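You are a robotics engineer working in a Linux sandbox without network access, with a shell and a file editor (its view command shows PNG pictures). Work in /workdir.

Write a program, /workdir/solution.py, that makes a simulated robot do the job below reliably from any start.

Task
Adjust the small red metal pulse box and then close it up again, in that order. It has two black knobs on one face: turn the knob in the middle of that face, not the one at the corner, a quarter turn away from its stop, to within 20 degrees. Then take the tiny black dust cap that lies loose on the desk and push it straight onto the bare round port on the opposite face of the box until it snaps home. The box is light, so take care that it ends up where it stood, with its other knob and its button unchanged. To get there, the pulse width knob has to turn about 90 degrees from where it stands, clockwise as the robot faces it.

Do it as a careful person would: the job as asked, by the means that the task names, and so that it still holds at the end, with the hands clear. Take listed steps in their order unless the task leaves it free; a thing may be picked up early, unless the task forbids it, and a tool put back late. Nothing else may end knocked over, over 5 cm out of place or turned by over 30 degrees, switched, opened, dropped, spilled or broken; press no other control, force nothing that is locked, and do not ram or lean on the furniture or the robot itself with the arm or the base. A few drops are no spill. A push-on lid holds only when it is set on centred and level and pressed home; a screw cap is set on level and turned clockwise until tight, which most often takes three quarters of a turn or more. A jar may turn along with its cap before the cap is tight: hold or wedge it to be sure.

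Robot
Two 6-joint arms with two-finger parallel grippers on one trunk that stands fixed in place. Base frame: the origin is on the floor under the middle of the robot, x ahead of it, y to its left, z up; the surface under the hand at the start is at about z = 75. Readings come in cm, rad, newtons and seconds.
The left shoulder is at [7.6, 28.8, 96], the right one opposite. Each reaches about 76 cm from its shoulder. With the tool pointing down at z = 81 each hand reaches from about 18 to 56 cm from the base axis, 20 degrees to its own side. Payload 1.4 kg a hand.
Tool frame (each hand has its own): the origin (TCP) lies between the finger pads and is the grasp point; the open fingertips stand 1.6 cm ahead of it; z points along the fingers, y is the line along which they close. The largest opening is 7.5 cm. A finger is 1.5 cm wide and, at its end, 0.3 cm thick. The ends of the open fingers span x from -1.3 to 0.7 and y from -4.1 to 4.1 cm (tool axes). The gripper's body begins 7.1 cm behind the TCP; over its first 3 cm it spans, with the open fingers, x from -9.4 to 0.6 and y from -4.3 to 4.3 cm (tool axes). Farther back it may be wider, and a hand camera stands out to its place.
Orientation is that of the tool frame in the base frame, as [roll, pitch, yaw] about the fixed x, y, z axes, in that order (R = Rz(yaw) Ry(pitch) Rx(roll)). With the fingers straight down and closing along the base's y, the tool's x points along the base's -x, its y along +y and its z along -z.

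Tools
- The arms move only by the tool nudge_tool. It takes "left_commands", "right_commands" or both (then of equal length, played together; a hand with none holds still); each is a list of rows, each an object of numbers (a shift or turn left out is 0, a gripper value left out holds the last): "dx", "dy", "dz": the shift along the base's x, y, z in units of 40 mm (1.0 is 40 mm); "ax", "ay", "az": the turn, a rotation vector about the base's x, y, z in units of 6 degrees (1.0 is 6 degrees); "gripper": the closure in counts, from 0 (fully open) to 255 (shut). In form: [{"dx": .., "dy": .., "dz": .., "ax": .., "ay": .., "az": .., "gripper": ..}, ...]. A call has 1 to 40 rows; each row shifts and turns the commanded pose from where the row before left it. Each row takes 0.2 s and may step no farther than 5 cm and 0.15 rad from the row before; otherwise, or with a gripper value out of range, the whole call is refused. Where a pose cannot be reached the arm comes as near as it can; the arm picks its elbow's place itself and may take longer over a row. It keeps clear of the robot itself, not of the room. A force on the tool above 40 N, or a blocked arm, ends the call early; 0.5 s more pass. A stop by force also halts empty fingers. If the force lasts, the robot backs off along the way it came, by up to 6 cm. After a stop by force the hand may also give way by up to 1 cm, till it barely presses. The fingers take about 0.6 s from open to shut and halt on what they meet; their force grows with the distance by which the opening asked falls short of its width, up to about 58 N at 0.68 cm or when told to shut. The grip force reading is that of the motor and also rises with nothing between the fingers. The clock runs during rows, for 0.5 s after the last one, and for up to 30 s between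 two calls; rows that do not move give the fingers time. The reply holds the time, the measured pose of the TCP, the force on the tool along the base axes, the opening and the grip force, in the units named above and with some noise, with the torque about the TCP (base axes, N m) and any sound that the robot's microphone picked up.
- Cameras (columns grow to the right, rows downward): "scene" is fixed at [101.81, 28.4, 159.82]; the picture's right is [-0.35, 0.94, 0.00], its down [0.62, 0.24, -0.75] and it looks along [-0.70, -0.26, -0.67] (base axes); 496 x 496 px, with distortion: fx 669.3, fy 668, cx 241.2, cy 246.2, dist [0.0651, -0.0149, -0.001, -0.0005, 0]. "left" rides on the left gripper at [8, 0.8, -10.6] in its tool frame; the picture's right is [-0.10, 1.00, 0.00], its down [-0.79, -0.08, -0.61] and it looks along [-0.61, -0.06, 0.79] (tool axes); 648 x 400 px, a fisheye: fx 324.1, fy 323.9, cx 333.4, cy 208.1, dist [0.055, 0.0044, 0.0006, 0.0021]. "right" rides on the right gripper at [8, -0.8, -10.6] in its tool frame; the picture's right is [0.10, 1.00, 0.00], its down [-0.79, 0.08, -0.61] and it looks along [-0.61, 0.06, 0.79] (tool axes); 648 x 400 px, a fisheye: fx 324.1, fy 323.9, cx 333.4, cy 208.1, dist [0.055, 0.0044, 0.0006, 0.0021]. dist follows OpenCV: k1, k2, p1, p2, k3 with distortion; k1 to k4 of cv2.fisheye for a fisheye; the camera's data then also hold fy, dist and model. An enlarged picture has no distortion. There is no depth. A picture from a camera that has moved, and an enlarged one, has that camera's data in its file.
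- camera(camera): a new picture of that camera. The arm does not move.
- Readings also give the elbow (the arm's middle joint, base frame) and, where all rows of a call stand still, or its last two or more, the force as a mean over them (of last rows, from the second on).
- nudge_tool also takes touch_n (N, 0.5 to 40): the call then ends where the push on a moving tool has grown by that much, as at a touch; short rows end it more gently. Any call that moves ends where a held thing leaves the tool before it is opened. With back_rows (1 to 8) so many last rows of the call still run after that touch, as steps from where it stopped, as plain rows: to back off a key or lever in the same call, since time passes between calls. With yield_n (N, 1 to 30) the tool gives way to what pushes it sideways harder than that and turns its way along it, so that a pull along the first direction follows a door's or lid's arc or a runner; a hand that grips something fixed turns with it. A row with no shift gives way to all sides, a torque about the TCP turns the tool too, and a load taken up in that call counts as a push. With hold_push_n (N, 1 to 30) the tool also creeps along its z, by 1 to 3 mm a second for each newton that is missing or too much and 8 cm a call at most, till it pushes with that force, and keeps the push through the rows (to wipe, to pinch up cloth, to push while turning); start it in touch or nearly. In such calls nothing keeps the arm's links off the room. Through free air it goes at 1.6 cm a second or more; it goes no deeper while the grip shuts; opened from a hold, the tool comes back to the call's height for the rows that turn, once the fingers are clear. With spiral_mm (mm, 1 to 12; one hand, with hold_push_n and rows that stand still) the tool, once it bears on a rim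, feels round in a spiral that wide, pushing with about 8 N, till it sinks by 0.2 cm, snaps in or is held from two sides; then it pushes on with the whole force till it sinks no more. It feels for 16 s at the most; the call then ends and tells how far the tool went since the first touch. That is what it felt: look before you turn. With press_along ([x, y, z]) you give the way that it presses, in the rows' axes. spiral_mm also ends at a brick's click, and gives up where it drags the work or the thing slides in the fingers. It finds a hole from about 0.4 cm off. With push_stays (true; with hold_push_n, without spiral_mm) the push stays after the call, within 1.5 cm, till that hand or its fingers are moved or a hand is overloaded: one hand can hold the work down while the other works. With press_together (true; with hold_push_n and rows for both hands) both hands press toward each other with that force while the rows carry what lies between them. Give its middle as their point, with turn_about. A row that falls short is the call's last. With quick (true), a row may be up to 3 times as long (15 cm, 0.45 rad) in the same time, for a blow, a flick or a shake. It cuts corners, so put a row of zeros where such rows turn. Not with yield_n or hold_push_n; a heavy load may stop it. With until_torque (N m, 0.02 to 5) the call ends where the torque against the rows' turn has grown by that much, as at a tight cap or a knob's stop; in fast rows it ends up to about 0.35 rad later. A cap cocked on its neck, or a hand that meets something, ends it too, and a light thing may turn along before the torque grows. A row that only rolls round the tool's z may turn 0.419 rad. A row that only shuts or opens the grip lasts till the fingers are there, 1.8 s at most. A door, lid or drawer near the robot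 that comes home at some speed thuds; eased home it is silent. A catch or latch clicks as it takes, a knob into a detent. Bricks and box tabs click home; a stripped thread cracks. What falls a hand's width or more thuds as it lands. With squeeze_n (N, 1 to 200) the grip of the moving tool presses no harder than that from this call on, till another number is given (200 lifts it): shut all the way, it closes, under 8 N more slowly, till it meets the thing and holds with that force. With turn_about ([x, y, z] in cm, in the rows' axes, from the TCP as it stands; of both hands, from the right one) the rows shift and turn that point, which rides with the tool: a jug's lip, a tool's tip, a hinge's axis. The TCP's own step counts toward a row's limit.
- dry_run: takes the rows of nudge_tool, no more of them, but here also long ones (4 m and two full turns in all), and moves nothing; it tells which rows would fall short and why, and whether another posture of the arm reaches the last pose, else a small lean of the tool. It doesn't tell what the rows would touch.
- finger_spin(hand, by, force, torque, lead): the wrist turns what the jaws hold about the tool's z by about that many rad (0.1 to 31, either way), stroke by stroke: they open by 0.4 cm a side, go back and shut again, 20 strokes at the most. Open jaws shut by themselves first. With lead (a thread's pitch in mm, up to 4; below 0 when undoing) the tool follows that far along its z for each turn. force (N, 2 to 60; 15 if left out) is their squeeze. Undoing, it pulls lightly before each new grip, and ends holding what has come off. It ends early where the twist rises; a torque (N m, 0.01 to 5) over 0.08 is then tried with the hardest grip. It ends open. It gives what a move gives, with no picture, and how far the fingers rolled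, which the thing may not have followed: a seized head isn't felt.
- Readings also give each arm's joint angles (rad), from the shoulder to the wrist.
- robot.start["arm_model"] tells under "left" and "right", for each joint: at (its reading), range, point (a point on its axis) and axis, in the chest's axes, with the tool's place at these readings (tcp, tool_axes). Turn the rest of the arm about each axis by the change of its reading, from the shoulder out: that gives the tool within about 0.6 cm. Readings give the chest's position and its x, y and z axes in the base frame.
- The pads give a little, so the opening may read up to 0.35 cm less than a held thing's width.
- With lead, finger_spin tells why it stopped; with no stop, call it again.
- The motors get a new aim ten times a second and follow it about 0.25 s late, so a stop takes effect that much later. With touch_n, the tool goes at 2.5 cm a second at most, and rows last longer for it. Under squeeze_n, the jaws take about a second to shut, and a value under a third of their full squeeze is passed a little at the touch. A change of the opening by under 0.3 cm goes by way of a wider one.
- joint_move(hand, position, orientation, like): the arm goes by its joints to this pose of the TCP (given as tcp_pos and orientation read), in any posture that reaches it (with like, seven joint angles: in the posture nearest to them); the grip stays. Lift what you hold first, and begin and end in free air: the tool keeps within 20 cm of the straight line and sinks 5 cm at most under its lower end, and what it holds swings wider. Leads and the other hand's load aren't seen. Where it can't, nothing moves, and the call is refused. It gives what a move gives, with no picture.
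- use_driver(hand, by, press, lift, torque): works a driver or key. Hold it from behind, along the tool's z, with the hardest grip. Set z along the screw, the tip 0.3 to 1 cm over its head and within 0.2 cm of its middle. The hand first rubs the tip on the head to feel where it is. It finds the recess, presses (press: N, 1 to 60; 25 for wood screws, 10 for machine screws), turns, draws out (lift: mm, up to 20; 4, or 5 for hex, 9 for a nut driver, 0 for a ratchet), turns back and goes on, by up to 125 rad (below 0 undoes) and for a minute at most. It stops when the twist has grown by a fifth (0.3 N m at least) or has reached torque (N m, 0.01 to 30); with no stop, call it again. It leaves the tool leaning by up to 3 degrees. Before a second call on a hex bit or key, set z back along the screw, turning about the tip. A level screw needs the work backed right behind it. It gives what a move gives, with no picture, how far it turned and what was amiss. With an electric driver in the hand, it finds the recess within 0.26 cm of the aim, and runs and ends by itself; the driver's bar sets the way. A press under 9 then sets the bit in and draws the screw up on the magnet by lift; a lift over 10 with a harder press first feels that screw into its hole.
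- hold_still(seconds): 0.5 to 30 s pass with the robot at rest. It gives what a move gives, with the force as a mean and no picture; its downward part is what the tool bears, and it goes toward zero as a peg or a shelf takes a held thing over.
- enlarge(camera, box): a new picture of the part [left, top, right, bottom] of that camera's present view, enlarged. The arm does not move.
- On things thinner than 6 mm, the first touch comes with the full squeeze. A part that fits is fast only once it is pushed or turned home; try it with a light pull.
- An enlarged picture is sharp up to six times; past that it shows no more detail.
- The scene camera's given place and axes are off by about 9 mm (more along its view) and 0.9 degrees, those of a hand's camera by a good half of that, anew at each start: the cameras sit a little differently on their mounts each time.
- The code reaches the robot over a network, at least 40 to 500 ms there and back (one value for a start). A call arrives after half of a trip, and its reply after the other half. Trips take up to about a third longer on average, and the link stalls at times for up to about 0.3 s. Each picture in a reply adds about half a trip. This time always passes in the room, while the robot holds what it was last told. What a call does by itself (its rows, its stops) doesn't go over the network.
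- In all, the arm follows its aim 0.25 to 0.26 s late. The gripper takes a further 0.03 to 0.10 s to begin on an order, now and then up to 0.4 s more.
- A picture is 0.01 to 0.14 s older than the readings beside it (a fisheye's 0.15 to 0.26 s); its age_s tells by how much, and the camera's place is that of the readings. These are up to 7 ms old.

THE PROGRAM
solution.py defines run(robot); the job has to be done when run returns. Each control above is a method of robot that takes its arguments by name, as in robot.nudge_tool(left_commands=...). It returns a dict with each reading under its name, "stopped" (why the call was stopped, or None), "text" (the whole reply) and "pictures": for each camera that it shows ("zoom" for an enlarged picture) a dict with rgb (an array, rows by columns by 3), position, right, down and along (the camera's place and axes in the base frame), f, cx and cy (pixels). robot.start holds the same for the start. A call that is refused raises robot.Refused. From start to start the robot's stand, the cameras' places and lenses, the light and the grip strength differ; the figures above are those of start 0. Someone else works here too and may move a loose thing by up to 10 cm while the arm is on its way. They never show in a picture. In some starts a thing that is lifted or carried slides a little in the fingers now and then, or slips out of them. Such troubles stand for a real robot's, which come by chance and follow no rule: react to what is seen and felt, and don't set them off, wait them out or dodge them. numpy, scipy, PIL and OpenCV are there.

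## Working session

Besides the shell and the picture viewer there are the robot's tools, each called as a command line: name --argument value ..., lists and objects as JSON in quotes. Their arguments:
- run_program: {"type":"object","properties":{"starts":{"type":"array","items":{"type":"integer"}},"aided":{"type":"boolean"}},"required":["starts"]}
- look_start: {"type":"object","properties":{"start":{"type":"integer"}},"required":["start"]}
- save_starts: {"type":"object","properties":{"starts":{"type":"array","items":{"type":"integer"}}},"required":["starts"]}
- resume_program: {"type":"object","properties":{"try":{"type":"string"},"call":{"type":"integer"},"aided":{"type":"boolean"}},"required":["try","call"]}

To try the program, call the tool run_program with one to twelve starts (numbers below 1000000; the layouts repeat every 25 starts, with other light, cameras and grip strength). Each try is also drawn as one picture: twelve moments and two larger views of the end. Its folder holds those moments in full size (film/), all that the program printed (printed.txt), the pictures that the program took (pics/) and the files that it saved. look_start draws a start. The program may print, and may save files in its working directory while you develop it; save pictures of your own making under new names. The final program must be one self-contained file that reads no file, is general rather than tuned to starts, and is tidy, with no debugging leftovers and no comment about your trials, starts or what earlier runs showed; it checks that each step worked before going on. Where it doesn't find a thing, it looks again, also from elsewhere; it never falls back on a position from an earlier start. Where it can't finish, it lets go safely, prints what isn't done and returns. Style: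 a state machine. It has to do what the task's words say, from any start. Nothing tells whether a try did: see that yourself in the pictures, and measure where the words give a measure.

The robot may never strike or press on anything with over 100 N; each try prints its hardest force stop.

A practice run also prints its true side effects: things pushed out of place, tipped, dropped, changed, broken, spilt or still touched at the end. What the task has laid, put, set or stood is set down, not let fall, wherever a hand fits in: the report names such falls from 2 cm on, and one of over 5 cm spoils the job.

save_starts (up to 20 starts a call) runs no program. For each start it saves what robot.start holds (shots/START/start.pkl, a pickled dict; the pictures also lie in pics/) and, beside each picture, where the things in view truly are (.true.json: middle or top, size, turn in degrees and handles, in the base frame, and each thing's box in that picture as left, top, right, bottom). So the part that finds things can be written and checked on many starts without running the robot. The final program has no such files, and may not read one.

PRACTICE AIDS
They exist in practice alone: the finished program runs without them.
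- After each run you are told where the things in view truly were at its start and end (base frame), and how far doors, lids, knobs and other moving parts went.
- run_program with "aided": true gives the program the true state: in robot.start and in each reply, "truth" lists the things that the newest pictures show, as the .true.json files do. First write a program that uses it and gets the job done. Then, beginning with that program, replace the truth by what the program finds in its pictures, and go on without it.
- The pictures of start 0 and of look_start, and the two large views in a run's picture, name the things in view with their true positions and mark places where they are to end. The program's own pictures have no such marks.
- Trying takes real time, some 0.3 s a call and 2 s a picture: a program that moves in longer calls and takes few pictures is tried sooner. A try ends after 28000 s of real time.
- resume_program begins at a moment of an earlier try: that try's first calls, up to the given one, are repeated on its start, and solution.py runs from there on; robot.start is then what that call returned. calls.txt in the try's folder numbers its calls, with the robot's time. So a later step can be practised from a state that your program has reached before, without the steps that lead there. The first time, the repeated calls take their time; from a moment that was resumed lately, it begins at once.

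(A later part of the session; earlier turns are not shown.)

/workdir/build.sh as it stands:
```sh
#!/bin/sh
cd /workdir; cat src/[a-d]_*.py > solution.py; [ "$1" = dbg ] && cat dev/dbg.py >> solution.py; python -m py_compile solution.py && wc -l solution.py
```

```bash
cd /workdir && cat src/d_job.py
```

```text
# ---------------------------------------------------------------- the job

BOX_GRASP = Pose([-0.3, 0, 0.8], DOWN)                                   # the right tool in the box's frame
FACING_KNOBS = np.array([[0, 0, 1], [1, 0, 0], [0, 1, 0]], float)        # the left tool's axes in the box's frame
STANDING = np.array([[0, 1, 0], [0, 0, 1], [1, 0, 0]], float)            # a cap on its legs, in the base frame
FINGERTIP = np.array([0.0, 0.0, 1.6])
AHEAD = np.array([0.0, 0.0, 1.0])
STAGE_HEIGHT, STAGE_TILT = 3.9, 35
QUARTER_TURN, STROKE = 90, 47
SEATED = 0.76                                                            # how far the cap goes over the port
GOOD_FIT = 0.64
MOST_SETBACKS = 14


def at_knob(roll, back=0.0):
    """The left tool on the middle knob, or drawn back from it, in the box's frame."""
    return Pose(MIDDLE_KNOB, FACING_KNOBS @ spin(z=roll)) @ Pose([-0.12, 0, -1.05 - back])


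def upright(cap):
    """The cap's frame in the hand, rolled so that its z lies along the fingers' closing line."""
    along = cap.R[:, 0]
    across = np.cross([0, 1, 0], along)
    across /= size(across)
    return Pose(cap.p, np.c_[along, across, np.cross(along, across)])


class Job:
    """The state machine. Each state is a method that checks its own work and returns the next state."""

    def __init__(self, robot):
        self.rig = Rig(robot)
        self.left, self.right = self.rig.left, self.rig.right
        self.box = None          # where the box stands on the desk, by the right arm's readings
        self.home = None         # where it belongs
        self.held_box = None     # the box in the right hand
        self.skew = Pose()       # takes the right arm's readings to the left arm's
        self.cap = None          # where the cap is on the desk, by the left arm's readings
        self.held_cap = None     # the cap in the left hand
        self.left_at_box = False
        self.knob_goal = None
        self.knob_turned = self.cap_on = False
        self.box_home = True

    def run(self):
        state, setbacks = self.choose, 0
        while state:
            try:
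                state = state()
            except Trouble as trouble:
                print(f'Setback: {trouble}.')
                setbacks += 1
                state = self.regroup if setbacks <= MOST_SETBACKS else self.give_up

    def choose(self):
        if self.knob_turned and self.cap_on and self.box_home:
            return self.finish
        if self.box is None:
            return self.find_box
        if self.knob_turned and self.box_home and self.held_cap is None:
            return self.find_cap
        return self.take_box

    def regroup(self):
        """After a setback: the left hand clear of the box, and the box on the desk."""
        if self.left.least_width is None:
            self.held_cap = None
        self.leave_box()
        if self.right.least_width is not None:
            return self.put_box
        self.right.open()
        self.rise(self.right, 10)
        self.box = self.held_box = None
        return self.choose

    def give_up(self):
        print('Giving up.')

    def finish(self):
        print('The knob is turned, the cap is on and the box is in its place.')

    # ---- looking

    def calibrate(self, arm):
        """Correct the camera's listed place by where it sees its own fingertips."""
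        if arm.mount is not arm.listed_mount:
            return
        arm.open()
        start = arm.tool
        for shift in ((0, 0, 0), (-3, 0, 1), (0, 2, 2), (0, -2, 2), (-5, 3, 4), (3, 0, 4)):
            if any(shift):
                arm.line(start.moved(shift))
            offset, score = fit_fingers(arm.look([0, 0, 1], 6))
            if score > 0.7:
                arm.mount = offset.inv() @ arm.listed_mount
                return
        raise Trouble(f'the {arm.name} camera does not show its fingertips clearly')

    def see_box(self, arm, guess, radius, holder=()):
        """The box in that hand's frame, found near a guess, and the view that shows it."""
        view, hiding = arm.look(guess.p, radius), fingers(arm.width)
        box, score = fit_box(view, [guess], hiding, holder)
        if score < 0.75:
            ray = (guess.p - arm.mount.p) / size(guess.p - arm.mount.p)
            guesses = [Pose(guess.p, turn(ray * angle) @ guess.R) for angle in (0, -0.17, 0.17)]
            box, score = max((box, score), fit_box(view, guesses, hiding, holder, radius / 2), key=lambda fit: fit[1])
        if score < GOOD_FIT:
            raise Trouble(f'the {arm.name} camera does not show the box clearly')
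        return box, view

    def see_standing_box(self, radius=4.8):
        self.box = self.right.tool @ self.see_box(self.right, self.right.tool.inv() @ self.box, radius)[0]

    def see_held_box(self):
        self.held_box = self.see_box(self.right, self.held_box, 4.8)[0]

    def presented_box(self):
        """The box in the left hand's frame, by the readings."""
        return self.left.tool.inv() @ self.skew @ self.right.tool @ self.held_box

    def see_presented_box(self, radius=4.2):
        holder = [self.held_box.inv()(part) for part in fingers(BOX_WIDTH)]
        box, view = self.see_box(self.left, self.presented_box(), radius, holder)
        self.skew = self.left.tool @ box @ (self.right.tool @ self.held_box).inv()
        return view

    # ---- moving

    def rise(self, arm, height):
        if arm.tool.p[2] < DESK + height - 1:
            arm.line(arm.tool.moved((DESK + height - arm.tool.p[2]) * UP))

    def park_left(self):
        self.left.sweep(Pose([33, self.box.p[1] + 25, DESK + 13], DOWN))

    def leave_box(self):
        if self.left_at_box:
            if self.held_cap is None and self.left.width < 1.5:
                self.left.open(1.9)
            self.left.line(self.left.tool @ Pose(-5 * AHEAD), 0.7)
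            self.left_at_box = False
            self.park_left()

    def line_up(self, goal, within):
        """Bring the left tool to a pose in the box's frame, well clear of the box, looking after each move."""
        for _ in range(6):
            self.left.line(self.left.tool @ self.presented_box() @ goal)
            view = self.see_presented_box()
            distance, angle = (self.presented_box() @ goal).gap_to(Pose())
            if distance < within and angle < 3:
                return view
        raise Trouble('the left hand does not settle in front of the box')

    # ---- the box

    def find_box(self):
        right = self.right
        for viewpoint in (None, [34, -12, DESK + 20], [42, -4, DESK + 20], [42, -20, DESK + 20]):
            if viewpoint:
                right.sweep(Pose(viewpoint, DOWN))
            for xy in red_patches(right.survey(DESK + 2))[:3]:
                to_hand = right.tool.inv()
                guesses = [to_hand @ Pose([*xy, DESK + BOX_HEIGHT / 2], spin(z=yaw)) for yaw in range(0, 180, 15)]
                view, hiding = right.look(guesses[0].p, 7), fingers(right.width)
                box, score = fit_box(view, guesses, hiding, reach=3)
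                box = max(box, box @ Pose(R=spin(z=180)), key=lambda way: knob_evidence(view, way, hiding))
                box, score = max((box, score), fit_box(view, [box], hiding), key=lambda fit: fit[1])
                if score > 0.6:
                    self.box = right.tool @ box
                    return self.choose
        raise Trouble('the box was not found')

    def take_box(self):
        right = self.right
        if self.held_cap is None:
            self.park_left()
        right.sweep(Pose(self.box.p + 7 * UP, self.box.R @ DOWN))
        self.calibrate(right)
        self.see_standing_box(6)
        right.line(self.box @ BOX_GRASP.moved(2.8 * UP))
        self.see_standing_box()
        for _ in range(4):
            right.line(self.box @ BOX_GRASP, 0.6, touch_n=12)
            self.see_standing_box()
            if (np.abs((self.box.inv() @ right.tool).p - BOX_GRASP.p) < [0.45, 0.45, 0.25]).all():
                break
        else:
            raise Trouble('the right hand does not get round the box')
        if self.box_home:
            self.home = self.box
        self.held_box = right.tool.inv() @ self.box
        right.close(200)
        if abs(right.width - BOX_WIDTH) > 0.4:
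            raise Trouble('the box is not in the fingers')
        right.least_width = BOX_WIDTH - 0.8
        self.box_home = False
        right.line(right.tool.moved(2.4 * UP), 0.6)
        if not self.knob_turned:
            return self.present_knobs
        return self.put_box if self.held_cap is None else self.present_port

    def present(self, attitudes, works):
        """Hold the box over its place, turned so that both arms have the most joint travel to spare."""
        def leeway(box):
            return min([self.right.linkage.leeway(box @ self.held_box.inv())] +
                       [self.left.linkage.leeway(box @ tool) for tool in works])

        self.check_grip()
        stage = max((Pose(self.home.p + STAGE_HEIGHT * UP, attitude) for attitude in attitudes), key=leeway)
        self.right.sweep(stage @ self.held_box.inv())
        self.check_grip()

    def check_grip(self):
        self.see_held_box()
        if self.held_box.inv().p[2] > 1.7:
            raise Trouble('the box slid down in the fingers')

    def put_box(self):
        right = self.right
        self.leave_box()
        right.sweep(self.home.moved(2.6 * UP) @ self.held_box.inv())
        self.see_held_box()
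        right.line(self.home.moved(0.8 * UP) @ self.held_box.inv())
        if not right.line(self.home.moved(-1.2 * UP) @ self.held_box.inv(), 0.3, touch_n=5):
            print('no touch')
        self.box = right.tool @ self.held_box
        right.open()
        self.held_box = None
        self.see_standing_box()
        distance, angle = self.box.gap_to(self.home)
        print('put', distance, angle)
        self.box_home = distance < 1 and angle < 6
        self.rise(right, 8)
        return self.choose

    # ---- the knob

    def present_knobs(self):
        self.calibrate(self.left)
        self.present([spin(roll, STAGE_TILT, yaw) for yaw in (-70, -60, -50) for roll in (-10, -5, 0)],
                     [at_knob(-STROKE / 2), at_knob(STROKE / 2), at_knob(0, 6)])
        self.left.open(1.9)
        self.left_at_box = True
        self.left.sweep(self.left.tool @ self.presented_box() @ at_knob(0, 6))
        self.see_presented_box(6.5)
        return self.read_knob

    def read_knob(self):
        view = self.line_up(at_knob(-STROKE / 2, 1.6), 0.45)
        pointer = read_pointer(view, self.presented_box(), MIDDLE_KNOB)
        print('pointer', pointer, read_pointer(view, self.presented_box(), CORNER_KNOB))
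        if pointer is None:
            raise Trouble("the knob's line cannot be read")
        if self.knob_goal is None:
            self.knob_goal = pointer + QUARTER_TURN
        self.missing = wrap(self.knob_goal - pointer)
        self.knob_turned = abs(self.missing) < 8
        return self.put_box if self.knob_turned else self.turn_knob

    def turn_knob(self):
        """One stroke; a short one keeps the fingers clear of the corner knob."""
        left, stroke = self.left, np.clip(self.missing, -STROKE, STROKE)
        if stroke < 0:
            self.line_up(at_knob(-stroke / 2, 1.6), 0.45)
        for _ in range(8):
            miss = (self.presented_box() @ at_knob(-STROKE / 2)).p
            print('knob miss', miss)
            centred = size(miss[:2]) < 0.2
            if centred and abs(miss[2]) < 0.25:
                break
            left.guide(FINGERTIP, miss, AHEAD, min(miss[2], 0.9) if size(miss[:2]) < 0.3 and abs(miss[2]) > 0.2 else 0)
            self.see_presented_box()
        else:
            raise Trouble('the fingers do not get round the knob')
        left.close(15)
        if not 0.7 < left.width < 1.2:
            raise Trouble('the knob is not in the fingers')
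        start, pivot = left.tool, Pose([self.presented_box()(MIDDLE_KNOB)[0], 0, 0])
        left.drive([left.joints_at(start @ pivot @ Pose(R=spin(z=angle)) @ pivot.inv()) for angle in np.linspace(0, stroke, 16)[1:]])
        left.open(1.9)
        left.line(left.tool @ Pose(-1.8 * AHEAD), 0.5)
        return self.read_knob

    # ---- the cap

    def see_cap(self, guesses, radius):
        left = self.left
        view, hiding = left.look(guesses[0](CAP_BODY), radius), fingers(left.width)
        dark, fits = np.clip(view.darkness, -22, -10), []
        for guess in guesses:
            for share in (-0.08, 0, 0.08):
                seed, _ = slide(view, guess.moved(share * (view.camera.p - guess.p)), dark, CAP, radius / 2, hiding=hiding)
                fits.append(fit_cap(view, seed, (1, 1, 1, 20, 3, 3), hiding))
        cap, score = max(fits, key=lambda fit: fit[1])
        return left.tool @ cap if score > 0.65 else None

    def track_cap(self, radius):
        self.cap = self.see_cap([self.left.tool.inv() @ self.cap], radius)
        if self.cap is None:
            raise Trouble('the cap is no longer where it was')

    def find_cap(self):
        left = self.left
        self.rise(left, 8)
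        left.open()
        left.sweep(Pose([34, self.home.p[1] + 18, DESK + 16], DOWN))
        for xy in dark_spots(left.survey(DESK + 0.6))[:4]:
            self.cap = self.see_cap([left.tool.inv() @ Pose([*xy, DESK], spin(z=yaw) @ STANDING) for yaw in range(0, 180, 30)], 3)
            if self.cap:
                return self.take_cap
        raise Trouble('the cap was not found')

    def take_cap(self):
        left, lean = self.left, 20

        def grasp(above):
            tilt = np.cross(UP, self.cap.R[:, 0])
            return Pose(self.cap([0.66 + above, 0, 0]), turn(tilt) @ spin(y=-lean) @ DOWN) @ Pose(-FINGERTIP)

        left.open(2.4)
        left.sweep(grasp(4))
        self.track_cap(4)
        left.line(grasp(1.3))
        for _ in range(12):
            self.track_cap(2.4)
            cap = left.tool.inv() @ self.cap
            miss, way = cap([0.66, 0, 0]) - FINGERTIP, -cap.R[:, 0]
            ahead = miss @ way
            aside = miss - ahead * way
            print('cap miss', round(ahead, 2), aside)
            if abs(ahead) < 0.13 and abs(aside[1]) < 0.12 and size(aside) < 0.25:
                break
            if size(aside) > 0.5:
                left.line(grasp(max(ahead, 0.8)))
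            else:
                left.guide(FINGERTIP, aside, way, 0.8 * ahead if abs(ahead) > 0.1 else 0)
        else:
            raise Trouble('the fingers do not get round the cap')
        self.held_cap = cap.moved([0, -cap(CAP_BODY)[1], 0])
        left.close(30)
        if not 0.55 < left.width < 1.05:
            raise Trouble('the cap is not in the fingers')
        left.least_width = 0.4
        left.line(left.tool.moved(1.5 * UP), 0.5)
        self.see_held_cap()
        return self.choose

    def see_held_cap(self):
        view = self.left.look(self.held_cap.p, 2.4)
        self.held_cap, score = fit_cap(view, self.held_cap, (0.1, 0.1, 0.1, 20, 5, 5), fingertips(CAP_WIDTH))

    def at_port(self, gap, roll=8):
        """The left tool with the cap that far before the port, in the box's frame."""
        return Pose(PORT + [gap, 0, 0], spin(roll)) @ upright(self.held_cap).inv()

    def present_port(self):
        self.present([spin(roll, -STAGE_TILT, yaw) for yaw in range(90, 141, 10) for roll in (-10, 0, 10)],
                     [self.at_port(-1), self.at_port(6)])
        self.rise(self.left, 8)
        self.left_at_box = True
        self.left.sweep(self.left.tool @ self.presented_box() @ self.at_port(6))
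        self.see_presented_box(6.5)
        self.line_up(self.at_port(2.5), 0.8)
        return self.push_cap

    def push_cap(self):
        """Ease the cap onto the port in small steps, centring it after each."""
        left = self.left
        self.see_held_cap()
        self.line_up(self.at_port(1.1), 0.4)
        for _ in range(40):
            box = self.presented_box()
            gap, *aside = box.inv()(self.held_cap.p) - PORT
            print('port', round(gap, 2), np.array(aside), self.right.tool.p)
            if gap < 0 and size(aside) > 0.27 or gap < -SEATED - 0.15:
                break
            allowed = 0.07 + 0.3 * max(gap - 0.1, 0) if gap > -0.1 else 0.12
            advance = max(0.15, gap / 2.5) if size(aside) < allowed else 0
            left.guide(self.held_cap.p, -box.R[:, 1:] @ np.where(np.abs(aside) > 0.03, aside, 0), -box.R[:, 0], advance)
            if self.rig.heard('snap'):
                return self.let_go_of_cap
            self.see_presented_box()
        left.line(left.tool @ Pose(box.R[:, 0] * (1 - gap)), 0.4)
        self.pushes = getattr(self, 'pushes', 0) + 1
        if self.pushes % 4 == 0:
            raise Trouble('the cap did not snap home')
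        return self.push_cap

    def let_go_of_cap(self):
        left = self.left
        self.see_presented_box()
        print('seated', self.presented_box().inv()(self.held_cap.p) - PORT)
        seated = self.presented_box().inv() @ self.held_cap
        left.open(1.9)
        self.held_cap = None
        left.line(left.tool @ Pose(self.presented_box().R[:, 0] * 1.5), 0.5)
        view = self.see_presented_box()
        cap, score = fit_cap(view, self.presented_box() @ seated, (0.1, 0.1, 0.1, 20, 5, 5), fingers(left.width))
        print('cap on port', self.presented_box().inv() @ cap, score)
        self.cap_on = True
        return self.put_box


def run(robot):
    Job(robot).run()
```

```bash
cd /workdir && cat dev/dbg.py; cat brief.sh; cat mkx.py; cat dev/lib.py; cat ov.py
```

```text
# ======== development only: logging
import builtins, pickle, traceback
np.set_printoptions(precision=2, suppress=True, linewidth=200)
Pose.__repr__ = lambda s: f'<{s.p.round(2)} {np.degrees(turn_of(s.R)).round(1)}>'
_run = run
def run(robot):
    global print, fit_box, fit_cap, fit_fingers
    out = open('out.txt', 'w'); LOG = []; S = dict(n=0, rig=None, calls=0)
    def print(*a, **k): builtins.print(*a, file=out, flush=True)
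    def truth(rep):
        o = ''
        for t in rep.get('truth') or []:
            if t['name'] in ('red pulse box', 'pulse box dust cap'): o += f" {t['name'][-3:]}{t['centre']} y{t.get('yaw')} t{t.get('tilt')}"
            if 'knob' in t['name']: o += f" {t['name'][6:10]}={t.get('now')}"
        return o
    _call, _look, _survey = Rig.call, Arm.look, Arm.survey
    def call(self, mover, a):
        S['calls'] += 1
        try: return _call(self, mover, a)
        finally:
            r = self.reading; h = mover.name; rows = a.get(h + '_commands', [])
            extra = [l for l in r['text'].split('\n') if not l.startswith(('time', 'left_', 'right_', 'chest', 'left j', 'right j'))]
            opt = {k: v for k, v in a.items() if not k.endswith('_commands')}
            g = [x['gripper'] for x in rows if 'gripper' in x][:1]
            print(f"      .{S['calls']} t{r['time']:.0f} {h[0]} n{len(rows)} {np.array(r[h + '_tcp_pos'])} F{r[h + '_ft_force']} w{r[h + '_width']} g{r[h + '_grip_force']} q{np.degrees(mover.joints).round().astype(int)}", opt or '', g or '', ' | '.join(extra)[:600])
    def note(self, kind):
        r = self.rig.reading; S['calls'] += 1
        LOG.append(dict(tag=S['calls'], h=self.name, kind=kind, last={k: v for k, v in r.items() if k not in ('pictures', 'truth')}, mount=(self.mount.p, self.mount.R), fits=[],
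                        where=[f.name for f in traceback.extract_stack()[-6:-2]]))
    class Spy:
        def __getattr__(s, k): return getattr(robot, k)
        def enlarge(s, **a):
            S['rep'] = robot.enlarge(**a); return S['rep']
    def look(self, point, radius):
        v = _look(self, point, radius); note(self, 'zoom'); LOG[-1]['truth'] = S['rep'].get('truth')
        print(f"   look {S['calls']} {self.name} {'/'.join(LOG[-1]['where'][-3:])}", truth(S['rep'])); return v
    def survey(self, height):
        S['calls'] += 1; print('   survey', S['calls'], self.name); return _survey(self, height)
    Rig.call, Arm.look, Arm.survey = call, look, survey
    def spy(f, kind):
        def g(*a, **k):
            p, s = f(*a, **k); LOG[-1]['fits'].append((kind, p.p, p.R, s))
            if kind != 'cap' or s >= max(x[3] for x in LOG[-1]['fits'] if x[0] == 'cap'): print('    ', kind, p.inv() if kind == 'box' else p, round(s, 2))
            return p, s
        return g
    keep = fit_box, fit_cap, fit_fingers
    fit_box, fit_cap, fit_fingers = spy(fit_box, 'box'), spy(fit_cap, 'cap'), spy(fit_fingers, 'fin')
    try: _run(Spy())
    except Exception: print(traceback.format_exc()); builtins.print(traceback.format_exc()[-300:])
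    finally:
        pickle.dump(LOG, open('log.pkl', 'wb')); Rig.call, Arm.look, Arm.survey = _call, _look, _survey; fit_box, fit_cap, fit_fingers = keep
#!/bin/sh
# brief.sh run-prefix [pattern]
for d in /workdir/runs/$1*; do echo "== $d"; grep -E "${2:-^[A-Za-z]|heard|stopped|reach|leant}" $d/out.txt | grep -v "changed by as much" | sed -e 's/^ *//' | cut -c1-${3:-170}; done
# mkx.py run call expfile : solution = src + dbg + state at that call + experiment
import sys,pickle,base64,glob
run=glob.glob('/workdir/runs/'+sys.argv[1])[0]; call=int(sys.argv[2])
L=[l for l in pickle.load(open(run+'/log.pkl','rb')) if l['tag']<=call]
st={}
for l in L:
    st[l['h']+'_mount']=l['mount']
    for k in('box','cap'):
        f=[x for x in l['fits'] if x[0]==k]
        if f: st[l['h']+'_'+k]=max(f,key=lambda x:x[3])[1:3]
s=pickle.load(open(f"/workdir/shots/{int(run.split('start')[-1])}/start.pkl",'rb'))
for p in s['pictures'].values(): p['rgb']=p['rgb'].shape
st['start']=s
src=''.join(open(f).read() for f in sorted(glob.glob('/workdir/src/[a-d]_*.py')))
src+=f'''
def restore(robot):
    import pickle,base64
    st=pickle.loads(base64.b64decode({base64.b64encode(pickle.dumps(st))!r}))
    for p in st['start']['pictures'].values(): p['rgb']=np.zeros(p['rgb'],'u1')
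    now=robot.start
    class R:
        start=st['start']
        def __getattr__(s,k): return getattr(robot,k)
    job=Job(R()); job.rig.call('hold_still',job.left,seconds=0.5)
    job.left.mount,job.right.mount=Pose(*st['left_mount']),Pose(*st['right_mount'])
    job.held_box=Pose(*st['right_box'])
    if 'left_cap' in st: job.held_cap=Pose(*st['left_cap'])
    job.skew=job.left.tool@Pose(*st['left_box'])@(job.right.tool@job.held_box).inv()
    return job
'''+open(sys.argv[3]).read()+open('/workdir/dev/dbg.py').read()
open('/workdir/solution.py','w').write(src)
import glob,pickle,json,sys
for f in sorted(glob.glob('/workdir/src/[abc]_*.py')): exec(compile(open(f).read(),f,'exec'))
sys.path.insert(0,'/workdir')
from mont import mont
np.set_printoptions(precision=3,suppress=True,linewidth=200)
Pose.__repr__=lambda s:f'<{s.p.round(2)} {np.degrees(turn_of(s.R)).round(1)}>'
def tool_pose(rep,h): return Pose(rep[h+'_tcp_pos'],Rotation.from_euler('xyz',rep[h+'_orientation']).as_matrix())
def zooms(run): return sorted(glob.glob(run+'/pics/*_zoom.png'),key=lambda f:int(f.split('/')[-1].split('_')[0]))
def readpic(f):
    pic=json.load(open(f[:-3]+'json')); pic['rgb']=cv2.imread(f)[...,::-1]; return pic
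def load(run):
    L=pickle.load(open(run+'/log.pkl','rb')); out={}
    for l,f in zip(L,zooms(run)):
        l['view']=View(readpic(f),Pose(*l['mount'])); l['tool']={h:tool_pose(l['last'],h) for h in('left','right')}; l['file']=f
        out[l['tag']]=l
    return out
def draw(view,parts,s=1,centre=None,half=None,text=None,gamma=0.6,col=(0,255,0)):
    im=(255*(view.rgb[...,::-1]/255)**gamma).astype('u1').copy()
    if s!=1: im=cv2.resize(im,None,fx=s,fy=s,interpolation=cv2.INTER_CUBIC)
    for P in parts:
        cv2.polylines(im,[cv2.convexHull(np.clip(((view.project(P)+.5)*s-.5)*16,-1e6,1e6).astype(np.int32))],True,col,1,cv2.LINE_AA,4)
    if centre is not None:
        c=np.clip(view.project(np.array(centre,float))*s,0,648*s).astype(int); im=cv2.copyMakeBorder(im,half,half,half,half,0)[c[1]:c[1]+2*half,c[0]:c[0]+2*half].copy()
    if text: cv2.putText(im,text,(4,18),0,0.55,(0,255,255),1,cv2.LINE_AA)
    return im
def boxparts(view,b): return [b(p) for p in [BOX]+[PANELS[e] for e in ends_in_view(view,b)]+FITTINGS[-1]+FITTINGS[1]]
# ov.py run first last [cols scale] : overlays of logged fits
exec(open('/workdir/dev/lib.py').read())
run=glob.glob('/workdir/runs/'+sys.argv[1]+'*')[-1]; L=load(run); ims=[]
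sel=[int(x) for x in sys.argv[2].split(',')] if '-' not in sys.argv[2] else range(int(sys.argv[2].split('-')[0]),int(sys.argv[2].split('-')[1])+1)
for t,l in L.items():
    if t not in sel: continue
    v=l['view']; parts=[]; txt=f"{t} {l['h']}"
    for kind in('box','cap','fin'):
        f=[x for x in l['fits'] if x[0]==kind]
        if f:
            _,p,R,s=max(f,key=lambda x:x[3]); b=Pose(p,R); txt+=f' {kind} {s:.2f}'
            parts+=[b(x) for x in {'box':[BOX]+[PANELS[e] for e in ends_in_view(v,b)]+sum([FITTINGS[e] for e in ends_in_view(v,b)],[]),'cap':CAP,'fin':fingertips(7.5)}[kind]]
    ims.append(draw(v,[] if 'raw' in sys.argv else parts,text=txt))
mont(ims,'/workdir/v/a.png',int(sys.argv[3]) if len(sys.argv)>3 else 5,float(sys.argv[4]) if len(sys.argv)>4 else 0.55)
```

```bash
cd /workdir && ./build.sh dbg
```

```text
1031 solution.py
```

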